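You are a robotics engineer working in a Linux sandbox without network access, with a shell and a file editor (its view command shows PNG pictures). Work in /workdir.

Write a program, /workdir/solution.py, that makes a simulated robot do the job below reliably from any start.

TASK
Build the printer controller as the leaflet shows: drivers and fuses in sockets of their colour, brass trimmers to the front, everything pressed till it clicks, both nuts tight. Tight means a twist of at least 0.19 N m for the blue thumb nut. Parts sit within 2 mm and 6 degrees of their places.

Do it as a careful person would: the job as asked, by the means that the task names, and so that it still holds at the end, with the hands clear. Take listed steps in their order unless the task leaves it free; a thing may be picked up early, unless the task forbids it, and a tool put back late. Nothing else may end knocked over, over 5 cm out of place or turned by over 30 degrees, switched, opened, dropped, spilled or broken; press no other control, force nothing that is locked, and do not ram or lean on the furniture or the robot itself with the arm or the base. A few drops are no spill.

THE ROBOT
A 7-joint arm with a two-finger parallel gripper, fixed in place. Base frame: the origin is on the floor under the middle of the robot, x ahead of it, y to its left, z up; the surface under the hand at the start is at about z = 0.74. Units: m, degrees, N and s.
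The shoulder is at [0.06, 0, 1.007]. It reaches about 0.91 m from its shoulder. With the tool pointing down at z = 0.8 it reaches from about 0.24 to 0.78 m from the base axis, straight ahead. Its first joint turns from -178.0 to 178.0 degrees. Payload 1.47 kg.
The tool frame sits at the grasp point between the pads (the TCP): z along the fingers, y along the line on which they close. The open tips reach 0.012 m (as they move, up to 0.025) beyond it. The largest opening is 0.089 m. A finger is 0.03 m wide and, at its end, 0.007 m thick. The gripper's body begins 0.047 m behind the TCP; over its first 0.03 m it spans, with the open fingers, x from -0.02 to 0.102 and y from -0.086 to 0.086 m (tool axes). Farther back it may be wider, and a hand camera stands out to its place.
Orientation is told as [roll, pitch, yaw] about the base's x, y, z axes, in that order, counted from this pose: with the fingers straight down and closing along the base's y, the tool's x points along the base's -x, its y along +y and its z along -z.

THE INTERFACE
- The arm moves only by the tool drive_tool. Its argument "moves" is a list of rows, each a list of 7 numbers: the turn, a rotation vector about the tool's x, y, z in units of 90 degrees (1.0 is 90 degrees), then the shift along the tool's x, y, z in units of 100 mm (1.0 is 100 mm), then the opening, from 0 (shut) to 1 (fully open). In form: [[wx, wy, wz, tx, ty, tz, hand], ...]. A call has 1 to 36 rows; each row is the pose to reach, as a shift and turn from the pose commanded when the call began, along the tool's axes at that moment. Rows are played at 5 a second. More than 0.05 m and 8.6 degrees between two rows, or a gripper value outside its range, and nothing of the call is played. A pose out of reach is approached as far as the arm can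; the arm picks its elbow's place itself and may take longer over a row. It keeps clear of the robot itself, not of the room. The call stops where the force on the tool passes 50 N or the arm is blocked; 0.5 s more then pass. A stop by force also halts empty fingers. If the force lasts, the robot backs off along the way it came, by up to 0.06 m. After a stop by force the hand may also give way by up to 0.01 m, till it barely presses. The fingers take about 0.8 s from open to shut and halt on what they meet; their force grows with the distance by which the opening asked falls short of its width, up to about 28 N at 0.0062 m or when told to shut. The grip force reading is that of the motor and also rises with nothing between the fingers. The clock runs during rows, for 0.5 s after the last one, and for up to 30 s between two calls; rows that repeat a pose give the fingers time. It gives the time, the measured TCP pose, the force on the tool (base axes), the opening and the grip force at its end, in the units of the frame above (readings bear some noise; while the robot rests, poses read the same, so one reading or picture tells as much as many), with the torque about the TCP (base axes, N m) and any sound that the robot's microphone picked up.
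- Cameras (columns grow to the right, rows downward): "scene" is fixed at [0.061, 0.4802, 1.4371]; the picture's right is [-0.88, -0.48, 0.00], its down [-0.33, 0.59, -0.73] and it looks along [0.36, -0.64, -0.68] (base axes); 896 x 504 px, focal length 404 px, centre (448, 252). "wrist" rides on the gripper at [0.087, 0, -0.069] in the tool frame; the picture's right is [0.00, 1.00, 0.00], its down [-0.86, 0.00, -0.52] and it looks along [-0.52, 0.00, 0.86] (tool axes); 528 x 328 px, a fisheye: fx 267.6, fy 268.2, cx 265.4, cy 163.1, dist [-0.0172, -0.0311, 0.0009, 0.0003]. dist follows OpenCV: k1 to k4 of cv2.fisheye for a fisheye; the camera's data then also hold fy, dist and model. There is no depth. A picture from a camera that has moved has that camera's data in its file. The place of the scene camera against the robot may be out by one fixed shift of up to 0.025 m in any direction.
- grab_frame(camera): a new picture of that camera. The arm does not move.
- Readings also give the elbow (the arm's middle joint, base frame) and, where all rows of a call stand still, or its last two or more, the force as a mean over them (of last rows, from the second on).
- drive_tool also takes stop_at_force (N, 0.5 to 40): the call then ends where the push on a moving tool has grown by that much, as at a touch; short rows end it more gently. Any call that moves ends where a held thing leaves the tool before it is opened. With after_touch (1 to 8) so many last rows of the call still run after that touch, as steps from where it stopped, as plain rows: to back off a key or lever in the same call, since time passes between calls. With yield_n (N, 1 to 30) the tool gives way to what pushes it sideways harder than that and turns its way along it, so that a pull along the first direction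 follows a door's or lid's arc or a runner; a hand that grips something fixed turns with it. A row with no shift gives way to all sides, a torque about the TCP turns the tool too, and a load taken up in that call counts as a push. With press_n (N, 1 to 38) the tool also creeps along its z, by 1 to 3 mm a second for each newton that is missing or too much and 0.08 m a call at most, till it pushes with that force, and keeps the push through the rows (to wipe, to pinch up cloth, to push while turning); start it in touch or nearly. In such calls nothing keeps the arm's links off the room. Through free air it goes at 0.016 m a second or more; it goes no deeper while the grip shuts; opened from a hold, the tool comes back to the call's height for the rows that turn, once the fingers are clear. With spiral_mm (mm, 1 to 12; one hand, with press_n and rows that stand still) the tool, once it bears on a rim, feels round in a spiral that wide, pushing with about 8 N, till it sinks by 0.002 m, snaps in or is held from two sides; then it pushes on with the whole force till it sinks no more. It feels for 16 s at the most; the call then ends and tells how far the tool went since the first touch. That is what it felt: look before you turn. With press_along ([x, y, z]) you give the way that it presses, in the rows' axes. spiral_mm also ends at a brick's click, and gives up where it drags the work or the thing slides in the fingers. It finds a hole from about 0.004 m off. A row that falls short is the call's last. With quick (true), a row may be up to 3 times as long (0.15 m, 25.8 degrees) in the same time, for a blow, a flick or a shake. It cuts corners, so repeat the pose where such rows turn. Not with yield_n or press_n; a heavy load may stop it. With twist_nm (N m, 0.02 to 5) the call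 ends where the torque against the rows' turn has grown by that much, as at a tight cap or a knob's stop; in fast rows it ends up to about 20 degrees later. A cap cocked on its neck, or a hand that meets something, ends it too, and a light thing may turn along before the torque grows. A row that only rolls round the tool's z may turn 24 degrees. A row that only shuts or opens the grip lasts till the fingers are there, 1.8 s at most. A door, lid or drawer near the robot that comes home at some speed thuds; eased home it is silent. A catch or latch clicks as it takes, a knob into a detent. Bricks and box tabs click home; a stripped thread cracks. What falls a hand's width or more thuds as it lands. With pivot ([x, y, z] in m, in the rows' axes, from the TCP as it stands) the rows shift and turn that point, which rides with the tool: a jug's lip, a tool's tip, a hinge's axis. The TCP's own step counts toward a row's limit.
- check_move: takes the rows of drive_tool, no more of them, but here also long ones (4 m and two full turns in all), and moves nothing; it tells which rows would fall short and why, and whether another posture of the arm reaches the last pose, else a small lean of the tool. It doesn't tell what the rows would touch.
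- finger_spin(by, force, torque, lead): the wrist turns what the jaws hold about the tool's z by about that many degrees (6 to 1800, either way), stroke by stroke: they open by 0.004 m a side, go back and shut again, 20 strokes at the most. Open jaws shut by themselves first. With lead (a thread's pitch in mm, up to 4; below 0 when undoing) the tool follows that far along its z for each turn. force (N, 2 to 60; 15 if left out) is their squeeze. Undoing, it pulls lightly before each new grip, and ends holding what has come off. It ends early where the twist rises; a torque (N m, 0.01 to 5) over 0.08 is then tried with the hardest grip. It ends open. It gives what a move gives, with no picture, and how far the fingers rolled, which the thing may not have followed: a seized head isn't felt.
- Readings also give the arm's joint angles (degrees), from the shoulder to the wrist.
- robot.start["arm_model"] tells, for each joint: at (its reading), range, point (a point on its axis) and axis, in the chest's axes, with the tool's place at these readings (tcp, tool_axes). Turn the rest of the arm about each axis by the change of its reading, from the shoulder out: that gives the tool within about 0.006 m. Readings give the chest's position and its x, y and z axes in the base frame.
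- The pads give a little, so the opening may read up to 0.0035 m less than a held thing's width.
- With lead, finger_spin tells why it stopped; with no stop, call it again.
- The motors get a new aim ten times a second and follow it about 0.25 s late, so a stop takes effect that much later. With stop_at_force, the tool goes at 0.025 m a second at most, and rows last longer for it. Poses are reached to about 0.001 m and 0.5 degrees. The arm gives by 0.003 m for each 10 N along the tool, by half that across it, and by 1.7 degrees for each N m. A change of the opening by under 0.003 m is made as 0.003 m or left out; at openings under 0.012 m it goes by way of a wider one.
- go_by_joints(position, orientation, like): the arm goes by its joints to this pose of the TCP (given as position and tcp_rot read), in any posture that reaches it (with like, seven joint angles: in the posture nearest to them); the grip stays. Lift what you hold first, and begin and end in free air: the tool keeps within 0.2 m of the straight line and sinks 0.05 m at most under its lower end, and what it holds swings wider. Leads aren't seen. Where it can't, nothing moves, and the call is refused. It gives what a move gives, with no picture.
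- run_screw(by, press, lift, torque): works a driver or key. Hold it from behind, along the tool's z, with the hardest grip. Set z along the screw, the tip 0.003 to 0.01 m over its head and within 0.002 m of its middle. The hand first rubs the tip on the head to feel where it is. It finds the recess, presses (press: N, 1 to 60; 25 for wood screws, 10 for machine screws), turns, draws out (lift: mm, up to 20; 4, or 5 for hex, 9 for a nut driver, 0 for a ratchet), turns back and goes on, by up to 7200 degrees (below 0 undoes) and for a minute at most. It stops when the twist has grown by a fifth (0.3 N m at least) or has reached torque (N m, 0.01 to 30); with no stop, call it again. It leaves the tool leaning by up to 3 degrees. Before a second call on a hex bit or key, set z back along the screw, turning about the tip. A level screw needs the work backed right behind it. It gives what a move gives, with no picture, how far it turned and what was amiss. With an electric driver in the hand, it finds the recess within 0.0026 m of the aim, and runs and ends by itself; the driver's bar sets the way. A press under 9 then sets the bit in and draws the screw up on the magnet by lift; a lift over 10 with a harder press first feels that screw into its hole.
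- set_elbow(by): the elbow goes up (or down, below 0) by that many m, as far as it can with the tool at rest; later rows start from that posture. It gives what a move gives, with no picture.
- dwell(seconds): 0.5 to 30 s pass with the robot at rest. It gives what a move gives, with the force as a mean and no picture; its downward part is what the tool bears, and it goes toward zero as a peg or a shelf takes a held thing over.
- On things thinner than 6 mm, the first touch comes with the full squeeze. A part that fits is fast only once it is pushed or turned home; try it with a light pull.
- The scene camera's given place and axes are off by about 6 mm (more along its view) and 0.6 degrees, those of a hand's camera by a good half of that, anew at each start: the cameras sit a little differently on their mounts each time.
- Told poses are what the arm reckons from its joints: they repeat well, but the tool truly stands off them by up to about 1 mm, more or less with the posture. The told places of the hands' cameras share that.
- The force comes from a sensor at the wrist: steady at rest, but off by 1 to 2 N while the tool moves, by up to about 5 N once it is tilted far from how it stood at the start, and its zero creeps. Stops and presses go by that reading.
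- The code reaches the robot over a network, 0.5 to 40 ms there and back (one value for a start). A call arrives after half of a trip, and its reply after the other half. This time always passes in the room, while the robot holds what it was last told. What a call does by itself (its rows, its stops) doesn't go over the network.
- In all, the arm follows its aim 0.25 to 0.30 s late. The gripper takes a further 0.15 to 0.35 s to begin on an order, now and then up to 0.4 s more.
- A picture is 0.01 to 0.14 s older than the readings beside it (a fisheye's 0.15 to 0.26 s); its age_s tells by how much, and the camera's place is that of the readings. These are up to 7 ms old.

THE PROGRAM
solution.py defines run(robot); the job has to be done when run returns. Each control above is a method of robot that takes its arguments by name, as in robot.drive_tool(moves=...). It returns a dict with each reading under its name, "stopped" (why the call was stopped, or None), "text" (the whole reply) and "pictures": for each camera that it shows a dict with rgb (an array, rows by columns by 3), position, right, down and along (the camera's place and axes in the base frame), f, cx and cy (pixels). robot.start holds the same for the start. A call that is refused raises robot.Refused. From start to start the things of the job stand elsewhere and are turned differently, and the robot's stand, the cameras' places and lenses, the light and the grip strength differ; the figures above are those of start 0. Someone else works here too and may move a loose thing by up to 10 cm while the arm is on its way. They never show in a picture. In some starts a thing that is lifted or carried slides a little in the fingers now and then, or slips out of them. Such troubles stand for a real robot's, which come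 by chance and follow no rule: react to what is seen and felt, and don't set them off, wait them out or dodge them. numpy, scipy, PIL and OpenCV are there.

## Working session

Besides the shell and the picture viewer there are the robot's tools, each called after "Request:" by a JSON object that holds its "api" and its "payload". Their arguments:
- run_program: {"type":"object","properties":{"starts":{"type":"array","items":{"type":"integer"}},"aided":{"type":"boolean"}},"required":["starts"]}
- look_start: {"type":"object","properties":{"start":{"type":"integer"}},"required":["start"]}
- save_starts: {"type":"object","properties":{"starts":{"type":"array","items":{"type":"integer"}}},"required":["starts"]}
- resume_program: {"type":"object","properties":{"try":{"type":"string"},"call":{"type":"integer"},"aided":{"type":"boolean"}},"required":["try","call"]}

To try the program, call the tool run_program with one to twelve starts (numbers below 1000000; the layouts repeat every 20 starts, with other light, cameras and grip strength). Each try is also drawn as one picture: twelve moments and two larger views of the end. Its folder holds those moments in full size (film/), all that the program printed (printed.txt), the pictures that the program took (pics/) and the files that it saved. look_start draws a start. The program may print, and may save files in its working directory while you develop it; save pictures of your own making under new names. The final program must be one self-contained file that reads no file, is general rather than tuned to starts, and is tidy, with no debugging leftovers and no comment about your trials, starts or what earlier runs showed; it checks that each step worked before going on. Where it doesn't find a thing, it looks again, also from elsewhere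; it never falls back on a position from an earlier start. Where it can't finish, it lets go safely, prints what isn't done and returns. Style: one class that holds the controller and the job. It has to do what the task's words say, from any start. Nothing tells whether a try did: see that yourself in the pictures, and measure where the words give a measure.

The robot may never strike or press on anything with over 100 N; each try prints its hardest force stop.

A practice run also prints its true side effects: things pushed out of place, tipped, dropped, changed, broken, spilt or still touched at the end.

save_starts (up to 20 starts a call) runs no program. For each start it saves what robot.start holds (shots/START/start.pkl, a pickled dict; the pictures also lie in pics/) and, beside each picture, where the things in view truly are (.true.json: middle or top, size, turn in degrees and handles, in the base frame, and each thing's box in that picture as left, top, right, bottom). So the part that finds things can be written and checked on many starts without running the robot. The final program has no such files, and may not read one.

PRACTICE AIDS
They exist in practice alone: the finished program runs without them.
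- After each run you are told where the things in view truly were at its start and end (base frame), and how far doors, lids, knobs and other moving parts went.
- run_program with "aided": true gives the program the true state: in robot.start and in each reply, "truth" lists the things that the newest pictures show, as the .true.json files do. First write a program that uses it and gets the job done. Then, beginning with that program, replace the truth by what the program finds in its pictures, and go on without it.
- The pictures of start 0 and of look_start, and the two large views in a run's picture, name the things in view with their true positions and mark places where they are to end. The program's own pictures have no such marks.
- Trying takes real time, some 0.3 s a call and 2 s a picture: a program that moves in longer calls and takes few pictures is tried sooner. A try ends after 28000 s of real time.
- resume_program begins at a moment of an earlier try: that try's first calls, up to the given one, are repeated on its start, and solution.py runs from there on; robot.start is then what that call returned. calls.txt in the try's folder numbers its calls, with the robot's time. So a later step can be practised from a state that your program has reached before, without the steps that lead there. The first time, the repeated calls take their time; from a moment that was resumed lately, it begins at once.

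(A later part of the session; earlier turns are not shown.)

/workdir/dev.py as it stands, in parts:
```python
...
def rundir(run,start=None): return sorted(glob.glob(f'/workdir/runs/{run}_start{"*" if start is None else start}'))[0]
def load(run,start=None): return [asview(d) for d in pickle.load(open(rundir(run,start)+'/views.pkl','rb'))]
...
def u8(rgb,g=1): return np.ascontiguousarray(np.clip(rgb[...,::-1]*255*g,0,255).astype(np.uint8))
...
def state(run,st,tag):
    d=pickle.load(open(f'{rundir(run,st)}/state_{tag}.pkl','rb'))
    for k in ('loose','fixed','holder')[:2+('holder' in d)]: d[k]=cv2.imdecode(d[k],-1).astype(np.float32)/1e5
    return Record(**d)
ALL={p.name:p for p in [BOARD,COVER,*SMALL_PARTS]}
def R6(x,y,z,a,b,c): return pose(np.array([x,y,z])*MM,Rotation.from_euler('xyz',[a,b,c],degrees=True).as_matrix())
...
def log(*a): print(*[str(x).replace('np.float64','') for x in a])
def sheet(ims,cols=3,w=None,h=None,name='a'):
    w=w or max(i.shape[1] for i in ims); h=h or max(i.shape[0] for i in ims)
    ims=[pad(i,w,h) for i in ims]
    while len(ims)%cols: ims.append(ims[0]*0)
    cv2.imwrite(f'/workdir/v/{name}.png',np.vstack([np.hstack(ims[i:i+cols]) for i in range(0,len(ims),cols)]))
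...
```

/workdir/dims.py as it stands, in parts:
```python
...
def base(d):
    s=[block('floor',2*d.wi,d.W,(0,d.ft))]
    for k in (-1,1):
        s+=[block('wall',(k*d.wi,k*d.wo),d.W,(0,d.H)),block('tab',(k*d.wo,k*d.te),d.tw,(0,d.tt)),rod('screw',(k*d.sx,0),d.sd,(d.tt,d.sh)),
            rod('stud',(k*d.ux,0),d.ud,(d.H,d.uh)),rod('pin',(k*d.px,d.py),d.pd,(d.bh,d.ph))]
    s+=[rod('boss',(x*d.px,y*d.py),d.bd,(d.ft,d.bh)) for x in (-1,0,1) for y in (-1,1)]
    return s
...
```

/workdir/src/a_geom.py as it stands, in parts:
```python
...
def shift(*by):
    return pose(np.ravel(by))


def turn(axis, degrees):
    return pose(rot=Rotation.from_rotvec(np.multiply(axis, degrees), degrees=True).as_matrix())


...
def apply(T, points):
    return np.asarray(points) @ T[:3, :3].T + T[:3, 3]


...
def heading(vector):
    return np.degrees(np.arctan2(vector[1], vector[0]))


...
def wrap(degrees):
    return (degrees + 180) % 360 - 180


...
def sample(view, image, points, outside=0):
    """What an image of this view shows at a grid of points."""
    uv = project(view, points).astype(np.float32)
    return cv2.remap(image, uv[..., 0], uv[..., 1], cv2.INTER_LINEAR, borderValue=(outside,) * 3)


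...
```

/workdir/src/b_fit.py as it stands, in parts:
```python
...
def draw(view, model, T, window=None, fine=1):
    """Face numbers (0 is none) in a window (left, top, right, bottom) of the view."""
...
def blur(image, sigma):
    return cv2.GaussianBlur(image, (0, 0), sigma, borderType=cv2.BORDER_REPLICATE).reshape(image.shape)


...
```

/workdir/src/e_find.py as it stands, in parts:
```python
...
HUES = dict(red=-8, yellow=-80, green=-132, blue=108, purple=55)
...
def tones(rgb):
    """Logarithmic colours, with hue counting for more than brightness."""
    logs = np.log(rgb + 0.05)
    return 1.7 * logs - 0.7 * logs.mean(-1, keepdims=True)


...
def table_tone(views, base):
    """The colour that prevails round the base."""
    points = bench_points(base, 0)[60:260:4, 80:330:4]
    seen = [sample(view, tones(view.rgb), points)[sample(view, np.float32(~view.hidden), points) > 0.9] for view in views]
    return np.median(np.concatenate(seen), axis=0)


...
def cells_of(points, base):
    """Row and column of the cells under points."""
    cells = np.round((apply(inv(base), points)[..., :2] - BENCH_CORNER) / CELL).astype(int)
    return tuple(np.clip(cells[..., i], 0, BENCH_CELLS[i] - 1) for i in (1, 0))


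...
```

View /workdir/v/a.png

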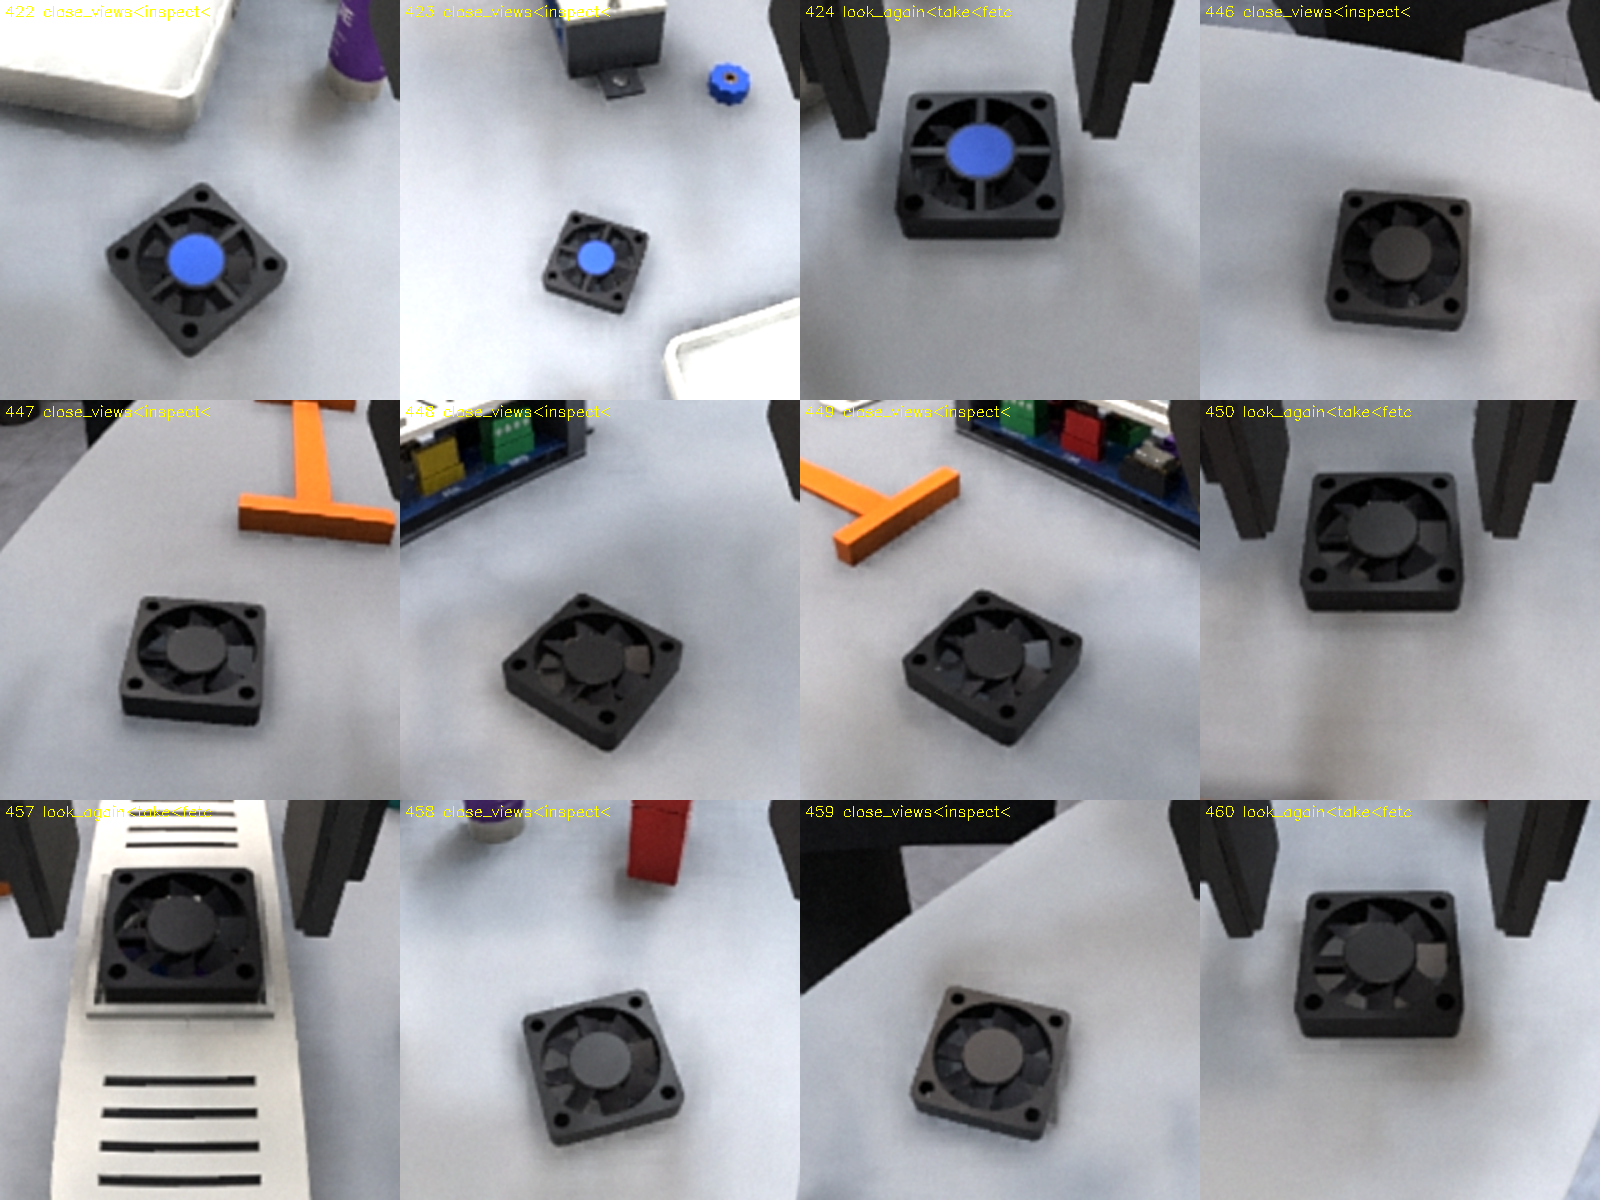

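```bash
cd /workdir && n=$(grep -n "passes\|passed\|force stop\|50 N" runs/035_start94/log.txt | head -1 | cut -d: -f1); echo $n; grep -n "out of reach" runs/035_start94/log.txt | head -3; n=$(grep -n "travel failed" runs/035_start94/log.txt | head -1 | cut -d: -f1);  grep -c "travel failed" runs/035_start94/log.txt; grep -n "travel failed" runs/035_start94/log.txt | cut -d: -f1 | tr '\n' ' '; n=$(grep -n "TROUBLE.*out of reach" runs/035_start94/log.txt | head -1 | cut -d: -f1); sed -n "$((n-24)),$((n+12))p" runs/035_start94/log.txt | cut -c1-300
```

```text
1824
1834:# TROUBLE heat sink a pose is out of reach
1848:# TROUBLE heat sink a pose is out of reach
1862:# TROUBLE heat sink a pose is out of reach
48
1825 1830 1839 1844 1853 1858 1867 1872 1881 1886 1895 1900 1909 1914 1923 1928 1937 1942 1951 1956 1965 1970 1979 1984 2008 2013 2022 2027 2036 2041 2050 2055 2064 2069 2078 2083 2092 2097 2106 2111 2120 2125 2134 2139 2148 2153 2162 2167 2790 _dropping_play<creep 20 4 489.8 25.7 796.3 [0.2, 0.2, -179.7] F [0.2, 0.4, 1.5] g 12.7 q7 8 stopped in row 16: TOUCH
# touched [-0.4 -0.3  1.1] seat yaw in tool 90
2791 _dropping_play<press 6 7 490.6 25.4 796.4 [-0.1, -0.1, -179.7] F [-1.2, 0.3, 7.3] g 12.7 q7 8
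# offered [-0.1  0.5  1.2]
2792 _dropping_play<press 6 16 490.4 25.4 795.2 [-0.1, -0.2, -179.6] F [-6.2, 0.3, 15.2] g 12.7 q7 8 heard: snap
# pressed [-0.1  0.3  0. ] True
2793 _dropping_play<press 6 3 490.3 25.3 795.2 [-0.1, -0.1, -179.7] F [-0.7, 0.5, 3.5] g 12.7 q7 8
2794 _dropping_play<set_gap 3 490.0 25.2 794.2 [-0.1, -0.1, -179.7] F [0.5, 0.7, 0.6] g 22.0 q7 8
2795 _dropping_play<follow 4 489.5 25.5 824.3 [-0.1, -0.1, -179.7] F [0.3, 0.9, 0.4] g 22.0 q7 5
# ==== checkpoint 9 call 2796 real 3910 sim 1968
# ranked heat sink 0.79 [751.7, -73.5]
2799 _dropping_play<follow 10 748.5 -89.7 818.4 [-0.1, -0.3, -119.9] F [-0.4, 0.2, 2.3] g 89.3 q7 -59
2801 picture 432 close_views<inspect<_logged_inspect
2804 _dropping_play<follow 22 756.1 -58.9 857.9 [0.0, -0.1, 108.8] F [0.5, 0.3, 0.9] g 88.3 q7 67
2805 _dropping_play<follow 4 758.5 -54.4 839.0 [-1.1, -0.1, 89.8] F [-1.3, 0.4, 2.4] g 88.7 q7 85 stopped in row 4: the force on the tool passed its limit at 50 N (the readings are from after the stop); the commanded pose is now the measured one
# travel failed False
2807 _dropping_play<follow 10 479.5 -32.5 960.3 [-0.8, -0.1, 89.9] F [0.3, 1.0, 0.7] g 88.3 q7 85
# mend [ -2.  -9.  -2. 128.  -0.  60.  86.]
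2808 mend_posture<travel go_by_joints [0.4787320150700156, -0.032611340901659056, 0.96] [np.float64(-4.453273344907914), -15, 0, 130, 0, 60, np.float64(85.7476866159103)] [0, 0, np.float64(89.79904003918182)] 478.7 -32.5 960.8 [-0.1, -0.1, 89.8] F [0.6, 0.5, 0.3] g 88.3 q7 85
2811 _dropping_play<follow 9 759.2 -54.4 835.5 [-3.5, -0.2, 90.1] F [-24.4, 2.5, 24.7] g 89.3 q7 85
# travel failed False
2813 _dropping_play<follow 10 484.4 -31.4 958.7 [-0.1, -0.1, 89.8] F [0.7, 0.6, 0.6] g 88.3 q7 85
# mend [ -8.  -8.   3. 127.   1.  61.  85.]
2814 mend_posture<travel go_by_joints [0.47873454121341, -0.03257888879005935, 0.96] [np.float64(-4.448832883337074), -15, 0, 130, 0, 60, np.float64(85.45727767552148)] [0, 0, np.float64(90.09388944114141)] 479.1 -32.9 960.6 [0.0, -0.1, 89.8] F [0.4, 0.5, 0.8] g 88.3 q7 85
# TROUBLE heat sink a pose is out of reach
2817 _dropping_play<set_gap 3 479.1 -32.7 960.5 [0.0, -0.1, 89.9] F [0.5, 0.7, 0.8] g 88.3 q7 85
2818 _dropping_play<follow 4 478.8 -32.8 990.3 [-0.1, -0.1, 89.9] F [0.4, 0.6, 0.4] g 88.3 q7 85
# ranked heat sink 0.79 [751.7, -73.5]
2821 _dropping_play<follow 14 758.8 -53.4 834.8 [-3.3, 0.2, 90.4] F [-22.2, 1.5, 23.3] g 89.3 q7 85
# travel failed False
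2823 _dropping_play<follow 10 484.1 -31.0 958.7 [-0.1, 0.3, 90.3] F [0.4, 0.5, 0.5] g 88.3 q7 85
# mend [ -8.  -8.   4. 127.   0.  61.  85.]
2824 mend_posture<travel go_by_joints [0.47877904674655497, -0.03200171879832003, 0.96] [np.float64(-4.369862464639344), -15, 0, 130, 0, 60, np.float64(85.22437635027384)] [0, 0, np.float64(90.40576118508682)] 478.9 -32.0 960.4 [-0.1, 0.2, 90.3] F [0.3, 0.7, 1.2] g 88.3 q7 85
2827 _dropping_play<follow 9 758.1 -52.7 839.4 [-0.4, -0.1, 90.4] F [-4.1, 0.4, 3.9] g 88.3 q7 85 stopped in row 9: the force on the tool passed its limit at 50 N (the readings are from after the stop); the commanded pose is now the measured one
# travel failed False
2829 _dropping_play<follow 10 478.3 -31.5 960.6 [-0.5, -0.1, 90.4] F [0.6, 0.8, 1.2] g 88.3 q7 85
# mend [ -6.  -9.   1. 128.   0.  60.  85.]
```

```bash
cd /workdir && cat > t.py <<'E'
from dev import *
ims=[]
for st,tag in ((94,1),(94,9),(89,1),(90,1)):
    b=state('035',st,tag)
    h=np.maximum.reduce([b.loose,b.fixed,b.holder])
    im=cv2.applyColorMap(np.uint8(np.clip(np.sqrt(h/0.2)*255,0,255)),cv2.COLORMAP_TURBO)
    for s in b.spots:
        r,c=cells_of(s.at,b.base); cv2.circle(im,(int(c),int(r)),1,(255,255,255),-1)
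    if st==94:
        r,c=cells_of(np.array([0.758,-0.054,0.74]),b.base); cv2.circle(im,(int(c),int(r)),6,(255,255,255),1)
    ims.append(cv2.resize(im[::-1],None,fx=1.2,fy=1.2,interpolation=cv2.INTER_NEAREST))
V=load('035',94)
v=[v for v in V if v.number==432][0]; ims.append(u8(v.rgb,1.3)[::-1,::-1])
im=cv2.imread('shots/14/pics/000_scene.png'); ims.append(im[100:450,250:778])
sheet(ims,cols=3)
E
python3 t.py
```

```text
(no output)
```

View /workdir/v/a.png

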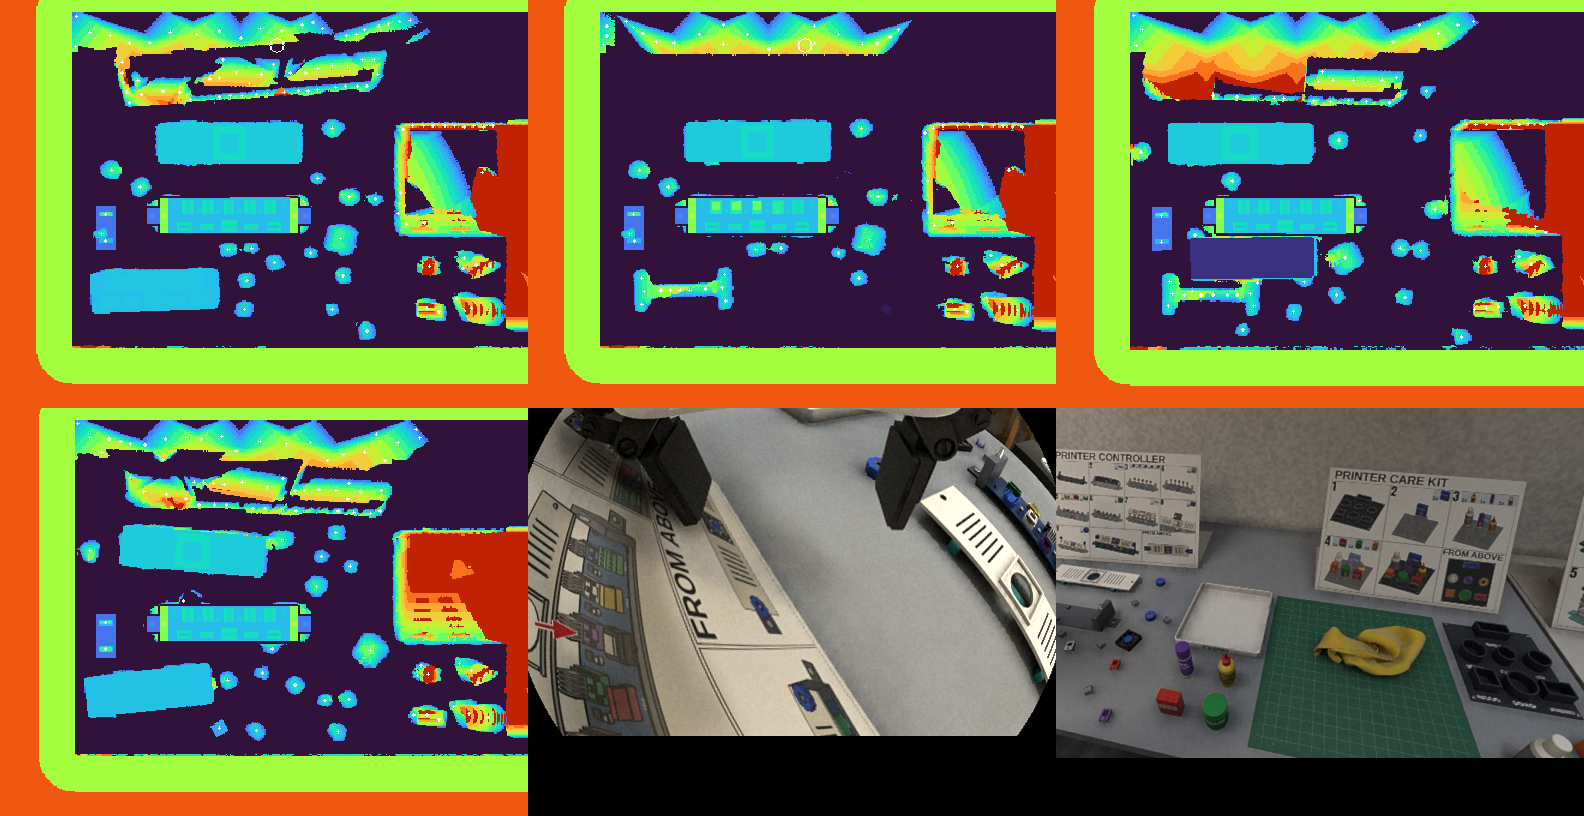

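```bash
cd /workdir && python3 - <<'E'
import glob,re
for f in sorted(glob.glob('runs/0[23]*_start*/log.txt')):
    L=[l.strip() for l in open(f) if l.startswith('#') and not l.startswith('# mend')]
    for i,l in enumerate(L):
        if l.startswith('# grip') and 'slanted' in l and 'terminal' not in l and 'fuse' not in l:
            nxt=[]
            for m in L[i+1:i+9]:
                if m.startswith('# TROUBLE'): nxt.append(m[10:]); break
                if m.startswith('# put down'): nxt.append('put '+m.split('touch')[1])
                if m.startswith('# inspect'): nxt.append(re.sub(r'[(),]','',m.split('[')[1]).split(' ',2)[2][:45]); break
            print(f[5:16],re.sub(r'[(),]','',l[7:]).split('cost')[0],re.search(r' w (\S+)',l)[1],nxt)
E
cat > t.py <<'E'
from dev import *
import glob
for run,st in (('035',89),('035',90),('035',94),('027',21),('027',25),('027',28),('027',32)):
    b=state(run,st,0); V=[v for v in load(run,st) if 'survey' in v.name][:5]
    best=[]
    for y0 in np.arange(0.16,0.25,0.004):
      for lean in range(0,45,3):
        for yaw in range(-8,9,2):
          P=b.base@shift(-0.05,y0,0)@turn(Z,yaw)@turn(X,90-lean)
          g=np.dstack(np.meshgrid(np.arange(-0.13,0.13,0.003),np.arange(0.01,0.10,0.003),[0])).reshape(30,-1,3) if 0 else np.stack(np.meshgrid(np.arange(-0.13,0.13,0.003),np.arange(0.01,0.10,0.003)),-1)
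          pts=apply(P,np.dstack([g,np.zeros(g.shape[:2])]))
          if not hasattr(V[0],'g'):
            for v in V: v.g=blur(v.rgb.mean(2),2)-blur(v.rgb.mean(2),8); v.g[v.hidden]=0
          I=[sample(v,v.g,pts) for v in V[1:4]]
          best.append(((I[0]*I[1]).sum()+(I[1]*I[2]).sum(),round(y0,3),lean,yaw))
    print(run,st,sorted(best)[::-1][:2])
E
python3 t.py
```

```text
028_start40 heat sink [0.0 -22.4 -14.6 -0.0 60.0 90.0]  13.0 ['heat sink it is no longer where it was']
028_start40 heat sink [-22.4 0.0 -14.6 0.0 60.0 0.0]  13.0 ['put  -0.2', '751.3 178.9 -2.7 14.3] 0.72 0.73 True']
028_start40 heat sink [0.0 -22.4 -14.6 -0.0 60.0 90.0]  13.0 ['put  0.5', '746.1 87.5 -1.8 -75.9] 0.82 0.83 True']
028_start40 heat sink [0.0 19.7 27.5 180.0 30.0 90.0]  13.0 ['heat sink it found no way there; nothing moved']
028_start43 red driver [18.6 0.0 27.6 -180.0 30.0 0.0]  20.3 ['put  1.6', '739.8 0.3 -0.2 44.7] 0.82 0.92 True']
028_start50 red driver [0.0 -16.1 27.6 -180.0 30.0 -90.0]  15.2 ['put  1.7', '739.7 -0.3 0.2 -150.2] 0.79 0.86 True']
028_start55 red driver [-23.1 0.0 -14.5 0.0 60.0 0.0]  20.3 ['red driver the grip missed it']
028_start55 red driver [23.1 -0.0 -14.5 0.0 60.0 -180.0]  20.3 ['put  1.0', '747.1 10.5 -89.8 -22.3] 0.7 0.75 True']
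028_start55 red driver [18.6 0.0 27.6 -180.0 30.0 0.0]  20.3 ['put  2.3', '740.0 -0.4 -0.4 2.0] 0.86 0.89 True']
028_start55 purple driver [18.6 0.0 27.6 -180.0 30.0 0.0]  20.3 ['put  2.1', '740.3 -0.3 -0.3 -0.2] 0.85 0.89 True']
028_start55 heat sink [-0.0 -22.4 -14.6 0.0 60.0 90.0]  13.0 ['put  0.7', '752.5 174.1 -0.6 59.9] 0.66 0.77 True']
028_start55 heat sink [0.0 -22.4 -14.6 -0.0 60.0 90.0]  13.0 ['put  1.2', '739.9 0.1 -0.7 120.5] 0.91 0.86 True']
028_start55 radio module [23.1 0.0 -13.4 -0.0 60.0 180.0]  20.3 ['put  0.6', '747.1 -130.4 -90.0 70.9] 0.71 0.75 True']
028_start55 radio module [18.6 -0.0 28.7 180.0 30.0 -0.0]  20.3 ['put  2.5', '739.9 1.8 2.2 134.8] 0.91 0.78 True']
035_start89 purple driver [-23.1 -0.0 -14.5 -0.0 60.0 -0.0]  20.3 ['put  0.4', '746.8 -83.1 87.5 48.8] 0.75 0.82 True']
035_start89 purple driver [-18.6 -0.0 27.6 -180.0 30.0 -180.0]  20.3 ['purple driver it had to be pushed into the open']
035_start89 purple driver [-18.6 0.0 27.6 180.0 30.0 180.0]  20.3 ['put  1.3', '740.1 -1.1 0.9 -150.3] 0.76 0.84 True']
035_start89 blue driver [-23.1 -0.0 -14.5 -0.0 60.0 -0.0]  20.3 ['blue driver the grip missed it']
035_start90 purple driver [18.6 -0.0 27.6 180.0 30.0 -0.0]  20.3 ['put  1.5', '739.7 -0.8 -0.4 88.7] 0.7 0.91 True']
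035_start90 blue driver [-23.1 -0.0 -14.5 -0.0 60.0 -0.0]  20.3 ['put  0.2', '746.5 -150.0 89.4 -35.2] 0.65 0.77 True']
035_start90 blue driver [-18.6 -0.0 27.6 -180.0 30.0 -180.0]  20.3 ['put  2.1', '739.4 -0.5 -0.3 -90.4] 0.83 0.92 True']
035_start90 heat sink [0.0 22.4 -14.6 0.0 60.0 -90.0]  13.0 ['put  0.3', '745.7 89.4 -0.3 -149.7] 0.76 0.79 True']
035_start90 heat sink [0.0 19.7 27.5 180.0 30.0 90.0]  13.0 ['heat sink it had to be pushed into the open']
035_start90 heat sink [-0.0 19.7 27.5 -180.0 30.0 90.0]  13.0 ['put  0.8', '739.6 -0.0 0.5 135.7] 0.83 0.83 True']
035_start90 radio module [18.6 0.0 28.7 -180.0 30.0 0.0]  20.3 ['put  0.5', '739.7 1.6 0.3 29.3] 0.9 0.79 True']
035_start94 red driver [23.1 -0.0 -14.5 0.0 60.0 -180.0]  20.3 ['put  0.7', '747.7 -146.8 -87.6 62.0] 0.61 0.71 True']
035_start94 red driver [18.6 -0.0 27.6 180.0 30.0 -0.0]  20.3 ['red driver it had to be pushed into the open']
035_start94 red driver [18.6 0.0 27.6 -180.0 30.0 0.0]  20.3 ['put  2.1', '739.7 0.5 -0.1 88.6] 0.81 0.88 True']
035_start94 purple driver [18.6 0.0 27.6 180.0 30.0 0.0]  20.3 ['put  2.0', '739.9 0.2 1.3 90.1] 0.77 0.89 True']
035_start94 heat sink [-0.0 19.7 27.5 -180.0 30.0 90.0]  13.0 ['put  2.1', '740.1 -0.4 -0.1 148.7] 0.81 0.79 True']
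035_start94 radio module [23.1 -0.0 -13.4 0.0 60.0 -180.0]  20.3 ['put  0.1', '747.0 -103.9 -89.0 14.7] 0.82 0.66 True']
035_start94 radio module [18.6 -0.0 28.7 180.0 30.0 -0.0]  20.3 ['put  0.7', '739.8 0.6 0.8 90.3] 0.87 0.82 True']
035 89 [(np.float32(24.561092), np.float64(0.204), 18, -2), (np.float32(24.432201), np.float64(0.204), 18, -4)]
035 90 [(np.float32(24.882048), np.float64(0.204), 21, -2), (np.float32(24.72797), np.float64(0.204), 21, -4)]
035 94 [(np.float32(25.891685), np.float64(0.196), 24, 4), (np.float32(25.77578), np.float64(0.2), 21, 4)]
027 21 [(np.float32(17.498999), np.float64(0.196), 24, 6), (np.float32(17.44144), np.float64(0.196), 24, 8)]
027 25 [(np.float32(18.695284), np.float64(0.216), 0, 6), (np.float32(18.660454), np.float64(0.224), 0, 2)]
027 28 [(np.float32(31.54811), np.float64(0.192), 0, 0), (np.float32(30.78441), np.float64(0.176), 27, 2)]
027 32 [(np.float32(18.362198), np.float64(0.208), 24, 2), (np.float32(18.29164), np.float64(0.208), 24, 0)]
```

```bash
cd /workdir && cat > t.py <<'E'
from dev import *
import re
def colour(views, part, T, usual):
    own = [shade for (paint, _), shade in part.model.shades.items() if paint == part.paint]
    pixels = np.concatenate([view.rgb[np.isin(part.model.shade, own)[draw(view, part.model, T)] & ~view.hidden] for view in views])
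    t=tones(pixels)-usual
    red,green,blue=np.median(t,axis=0); out=[round(float(np.hypot(red-green,blue-green)),2), round(wrap(heading((red-green,blue-green))-HUES.get(part.paint,0)))]
    c=np.c_[t[:,0]-t[:,1],t[:,2]-t[:,1]]; s=np.linalg.norm(c,axis=1); m=np.median(c[s>=np.median(s)],axis=0)
    return out+[round(float(np.linalg.norm(m)),2), round(wrap(heading(m)-HUES.get(part.paint,0))), len(pixels), np.round(np.median(pixels,axis=0),2)]
for run,st in (('035',94),('035',89),('035',90),('028',55),('028',43)):
    V={v.number:v for v in load(run,st)}; b=state(run,st,2) ; usual=b.usual if getattr(b,'usual',None) is not None else table_tone([v for v in V.values() if 'survey' in v.name][:15],b.base)
    pics=[]; seen=0
    for l in open(rundir(run,st)+'/log.txt'):
        m=re.search(r'picture (\d+) close_views',l)
        if m: pics.append(int(m[1]))
        m=re.match(r'# inspect (.*?) \(\[(.*?)\], \(?([\d.]+)\)?, ([\d.]+), (\w+)',l)
        if l.startswith('# inspect'):
            if m and float(m[3])+float(m[4])>1.2 and m[1].split()[0] in HUES:
                T=R6(*map(float,m[2].split(',')))
                if T[2,2]<0.5 and seen<9: seen+=1; print(st,m[1],round(T[2,2],1),m[5],colour([V[i] for i in pics],ALL[m[1]],T,usual))
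            pics=[]
E
python3 t.py
```

```text
94 red driver -1.0 True [1.55, 4, 1.62, 5, 769, array([0.37, 0.12, 0.11], dtype=float32)]
94 red driver -0.0 True [0.94, -4, 1.22, -5, 337, array([0.46, 0.25, 0.21], dtype=float32)]
94 red driver 0.0 True [1.17, -10, 1.51, -4, 766, array([0.3 , 0.14, 0.1 ], dtype=float32)]
94 purple driver 0.0 True [0.81, -3, 1.0, 0, 767, array([0.25, 0.17, 0.26], dtype=float32)]
94 purple driver 0.0 True [0.79, -4, 1.03, 0, 755, array([0.23, 0.16, 0.24], dtype=float32)]
94 purple driver 0.0 True [0.78, -2, 1.0, 0, 834, array([0.22, 0.15, 0.24], dtype=float32)]
94 purple driver 0.0 True [0.79, -5, 0.99, 1, 844, array([0.23, 0.16, 0.24], dtype=float32)]
94 purple driver 0.0 True [0.82, -3, 1.06, 1, 354, array([0.25, 0.18, 0.28], dtype=float32)]
94 blue driver -1.0 True [1.09, 16, 1.33, 16, 1685, array([0.11, 0.18, 0.34], dtype=float32)]
89 purple driver -1.0 True [1.23, 5, 1.49, 5, 869, array([0.22, 0.13, 0.28], dtype=float32)]
89 purple driver -1.0 True [1.1, 7, 1.39, 6, 711, array([0.22, 0.14, 0.29], dtype=float32)]
89 purple driver 0.0 True [0.8, -1, 1.06, 0, 357, array([0.25, 0.18, 0.28], dtype=float32)]
89 purple driver 0.0 True [0.83, -1, 1.07, 1, 614, array([0.27, 0.18, 0.29], dtype=float32)]
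89 purple driver -0.0 True [0.84, 1, 0.93, 5, 276, array([0.31, 0.21, 0.35], dtype=float32)]
89 purple driver -0.0 True [0.54, -5, 0.99, -2, 451, array([0.21, 0.16, 0.2 ], dtype=float32)]
89 blue driver -1.0 True [1.0, 5, 1.24, 14, 1751, array([0.15, 0.19, 0.35], dtype=float32)]
89 blue driver -1.0 True [1.27, 15, 1.38, 14, 1008, array([0.1 , 0.17, 0.35], dtype=float32)]
89 blue driver -1.0 True [1.3, 14, 1.45, 16, 868, array([0.09, 0.16, 0.34], dtype=float32)]
90 purple driver 0.0 True [0.94, -2, 1.08, 2, 627, array([0.25, 0.17, 0.31], dtype=float32)]
90 purple driver -0.0 True [0.92, -2, 0.98, 0, 309, array([0.27, 0.18, 0.33], dtype=float32)]
90 blue driver -1.0 True [1.02, 9, 1.31, 16, 1591, array([0.11, 0.16, 0.35], dtype=float32)]
90 blue driver -1.0 True [1.02, 10, 1.36, 18, 1029, array([0.13, 0.18, 0.37], dtype=float32)]
90 blue driver -0.0 True [0.71, 1, 0.85, 3, 331, array([0.21, 0.25, 0.43], dtype=float32)]
90 red fuse 0.0 True [1.83, 1, 2.2, 0, 2616, array([0.53, 0.14, 0.12], dtype=float32)]
90 red fuse 0.0 True [1.71, 4, 1.81, 4, 1402, array([0.54, 0.17, 0.16], dtype=float32)]
90 yellow fuse -1.0 True [1.37, 2, 1.93, 0, 1725, array([0.33, 0.28, 0.11], dtype=float32)]
90 yellow fuse -1.0 True [1.21, 2, 1.63, 1, 767, array([0.38, 0.33, 0.15], dtype=float32)]Traceback (most recent call last):
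  File "/workdir/t.py", line 11, in <module>
    V={v.number:v for v in load(run,st)}; b=state(run,st,2) ; usual=b.usual if getattr(b,'usual',None) is not None else table_tone([v for v in V.values() if 'survey' in v.name][:15],b.base)
                                            ~~~~~^^^^^^^^^^
  File "/workdir/dev.py", line 43, in state
    d=pickle.load(open(f'{rundir(run,st)}/state_{tag}.pkl','rb'))
                  ~~~~^^^^^^^^^^^^^^^^^^^^^^^^^^^^^^^^^^^^^^^^^^
FileNotFoundError: [Errno 2] No such file or directory: '/workdir/runs/028_start55/state_2.pkl'
```

```bash
cd /workdir && sed -i "s/for run,st in (('035',94).*/for run,st in (('035',94),('035',89),('035',90),('027',21),('027',25),('027',28),('027',29),('027',32)):/; s/if T\[2,2\]<0.5 and seen<9/if 'blue' in m[1] and seen<9/" t.py && python3 t.py 2>&1 | cut -c1-90
```

```text
94 blue driver 1.0 True [0.83, 7, 1.01, 7, 922, array([0.22, 0.28, 0.44], dtype=float32)]
94 blue driver -1.0 True [1.09, 16, 1.33, 16, 1685, array([0.11, 0.18, 0.34], dtype=float3
94 blue driver -1.0 False [1.19, 22, 1.45, 18, 990, array([0.08, 0.16, 0.29], dtype=float3
94 blue driver -1.0 False [1.17, 24, 1.46, 17, 1023, array([0.08, 0.16, 0.28], dtype=float
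94 blue driver -1.0 False [1.24, 22, 1.45, 17, 1028, array([0.08, 0.16, 0.32], dtype=float
94 blue driver -1.0 True [1.2, 21, 1.45, 17, 1002, array([0.09, 0.16, 0.31], dtype=float32
94 blue driver -1.0 False [1.18, 24, 1.43, 17, 1021, array([0.08, 0.16, 0.29], dtype=float
94 blue driver -1.0 False [1.13, 26, 1.42, 17, 989, array([0.08, 0.16, 0.27], dtype=float3
94 blue driver -1.0 False [1.15, 24, 1.42, 17, 1013, array([0.08, 0.16, 0.28], dtype=float
89 blue driver 1.0 True [0.97, 1, 1.19, 10, 902, array([0.2 , 0.23, 0.43], dtype=float32)]
89 blue driver -1.0 True [1.0, 5, 1.24, 14, 1751, array([0.15, 0.19, 0.35], dtype=float32)
89 blue driver -1.0 True [1.27, 15, 1.38, 14, 1008, array([0.1 , 0.17, 0.35], dtype=float3
89 blue driver -1.0 True [1.3, 14, 1.45, 16, 868, array([0.09, 0.16, 0.34], dtype=float32)
90 blue driver 1.0 True [0.94, -1, 1.15, 11, 897, array([0.22, 0.27, 0.53], dtype=float32)
90 blue driver -1.0 True [1.02, 9, 1.31, 16, 1591, array([0.11, 0.16, 0.35], dtype=float32
90 blue driver -1.0 True [1.02, 10, 1.36, 18, 1029, array([0.13, 0.18, 0.37], dtype=float3
90 blue driver -0.0 True [0.71, 1, 0.85, 3, 331, array([0.21, 0.25, 0.43], dtype=float32)]
90 blue driver 1.0 True [0.93, 7, 1.08, 8, 897, array([0.2 , 0.28, 0.52], dtype=float32)]
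21 blue driver 1.0 True [0.77, 4, 0.96, 5, 925, array([0.14, 0.16, 0.25], dtype=float32)]
25 blue driver 1.0 True [0.9, 14, 1.27, 15, 949, array([0.13, 0.18, 0.25], dtype=float32)]
28 blue driver 1.0 True [0.68, 0, 0.84, 0, 958, array([0.25, 0.27, 0.38], dtype=float32)]
29 blue driver 1.0 True [1.04, 8, 1.21, 11, 907, array([0.15, 0.2 , 0.4 ], dtype=float32)]
32 blue driver 1.0 True [0.93, 12, 1.14, 10, 868, array([0.19, 0.25, 0.41], dtype=float32)
```

```bash
cd /workdir && cat src/b_fit.py | sed -n 1,110p; cat ed.py
```

```text
# ---------------------------------------------------------------- solid models

def prism(paint, outline, low, high, axis=2):
    """A solid over an anticlockwise outline, from low to high along an axis (all in mm)."""
    outline = np.asarray(outline, float)
    ring = [np.roll(np.c_[outline, np.full(len(outline), h)], axis + 1, axis=1) * MM for h in (low, high)]
    faces = [ring[1], ring[0][::-1]]
    if high - low > 0.1:
        faces += [np.array([ring[0][i - 1], ring[0][i], ring[1][i], ring[1][i - 1]]) for i in range(len(outline))]
    return Record(paint=paint, faces=faces, low=ring[0].min(0), high=ring[1].max(0))


def block(paint, x, y, z):
    """A box; a side is (from, to), or one length about zero."""
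    x, y, z = (sorted(side) if np.ndim(side) else (-side / 2, side / 2) for side in (x, y, z))
    return prism(paint, [(x[0], y[0]), (x[1], y[0]), (x[1], y[1]), (x[0], y[1])], *z)


def rod(paint, at, across, span, axis=2):
    angles = np.linspace(0, 2 * np.pi, 16, endpoint=False)
    return prism(paint, np.add(at, across / 2 * np.c_[np.cos(angles), np.sin(angles)]), *span, axis)


def about(middle, length):
    return middle - length / 2, middle + length / 2


def mark(height):
    """The span of a flat mark on a face at this height."""
    return height, height + 0.02


def frame(paint, at, size, wall, z):
    """Four walls round a rectangular opening; size is taken over the walls."""
    (x, y), (w, d) = at, size
    return ([block(paint, about(x, w), about(y + s * (d - wall) / 2, wall), z) for s in (-1, 1)]
            + [block(paint, about(x + s * (w - wall) / 2, wall), about(y, d - 2 * wall), z) for s in (-1, 1)])


def build(solids):
    """A model to draw: faces of one paint that look the same way share a shade."""
    shades, faces, points = {}, [], []
    for index, solid in enumerate(solids):
        for corners in solid.faces:
            after = np.roll(corners, -1, 0)
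            normal = unit(np.cross(corners, after).sum(0))
            main = int(np.argmax(np.abs(normal) + [1e-6, 0, 0]))
            shade = shades.setdefault((solid.paint, "-+"[int(normal[main] > 0)] + "xyz"[main]), len(shades) + 1)
            first = len(points)
            for a, b in zip(corners, after):
                points += list(np.linspace(a, b, 1 + int(np.linalg.norm(b - a) / (8 * MM)), endpoint=False))
            faces.append((index, shade, slice(first, len(points)), normal, normal @ corners[0]))
    solid, shade, span, normal, offset = zip(*faces)
    return Record(points=np.array(points), solid=np.array(solid), shade=np.array((0,) + shade), span=span,
                  normal=np.array(normal), offset=np.array(offset), shades=shades,
                  low=np.array([s.low for s in solids]), high=np.array([s.high for s in solids]))


def resting(model, up):
    """The pose in which a model rests on the origin's level with one of its axes up."""
    T = DOWN if up[2] == -1 else pose(rot=Rotation.align_vectors([Z], [up])[0].as_matrix())
    points = apply(T, model.points)
    return shift(*-(points.min(0) + points.max(0))[:2] / 2, -points[:, 2].min()) @ T


def back_to_front(model, eye):
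    """The faces turned to the eye (in the model's frame), in the order in which to paint them."""
    low, high = model.low[:, None], model.high[:, None]
    below = high <= model.low + 1e-7
    above = low >= model.high - 1e-7
    cannot_hide = ((below & (eye >= high)) | (above & (eye <= low))).any(-1)
    hides = ~cannot_hide & cannot_hide.T
    waiting = hides.sum(1) - 0.1 * np.linalg.norm((model.low + model.high) / 2 - eye, axis=1)
    rank = np.zeros(len(waiting))
    for step in range(len(waiting)):
        solid = np.argmin(waiting)
        rank[solid], waiting[solid] = step, np.inf
        waiting -= hides[:, solid]
    facing = np.flatnonzero(model.normal @ eye > model.offset)
    return facing[np.argsort(rank[model.solid[facing]], kind="stable")]


def draw(view, model, T, window=None, fine=1):
    """Face numbers (0 is none) in a window (left, top, right, bottom) of the view."""
    left, top, right, bottom = window or (0, 0, *view.size)
    uv = project(view, apply(T, model.points))
    uv = np.round((((uv - (left, top) + 0.5) * fine) - 0.5) * 16).astype(np.int32)
    image = np.zeros(((bottom - top) * fine, (right - left) * fine), np.uint16)
    for face in back_to_front(model, apply(inv(T), view.camera[:3, 3])):
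        cv2.fillPoly(image, [uv[model.span[face]]], int(face) + 1, shift=4)
    return image


def window_round(view, points, margin):
    uv = project(view, points)
    low = np.clip(np.floor(uv.min(0) - margin), 0, view.size)
    high = np.clip(np.ceil(uv.max(0) + margin), 0, view.size)
    return tuple(int(v) for v in (*low, *high))


def grow(mask, by):
    disc = cv2.getStructuringElement(cv2.MORPH_ELLIPSE, (2 * by + 1,) * 2)
    return cv2.dilate(mask.astype(np.uint8), disc) > 0


def blur(image, sigma):
    return cv2.GaussianBlur(image, (0, 0), sigma, borderType=cv2.BORDER_REPLICATE).reshape(image.shape)


def sub(f,*pairs):
    f='/workdir/src/'+f; s=open(f).read()
    for a,b in zip(pairs[::2],pairs[1::2]):
        assert a in s,a
        s=s.replace(a,b)
    open(f,'w').write(s)
def between(f,a,b,new):
    f='/workdir/src/'+f; s=open(f).read(); i=s.index(a); j=s.index(b,i) if b else len(s)
    open(f,'w').write(s[:i]+new+s[j:])
```

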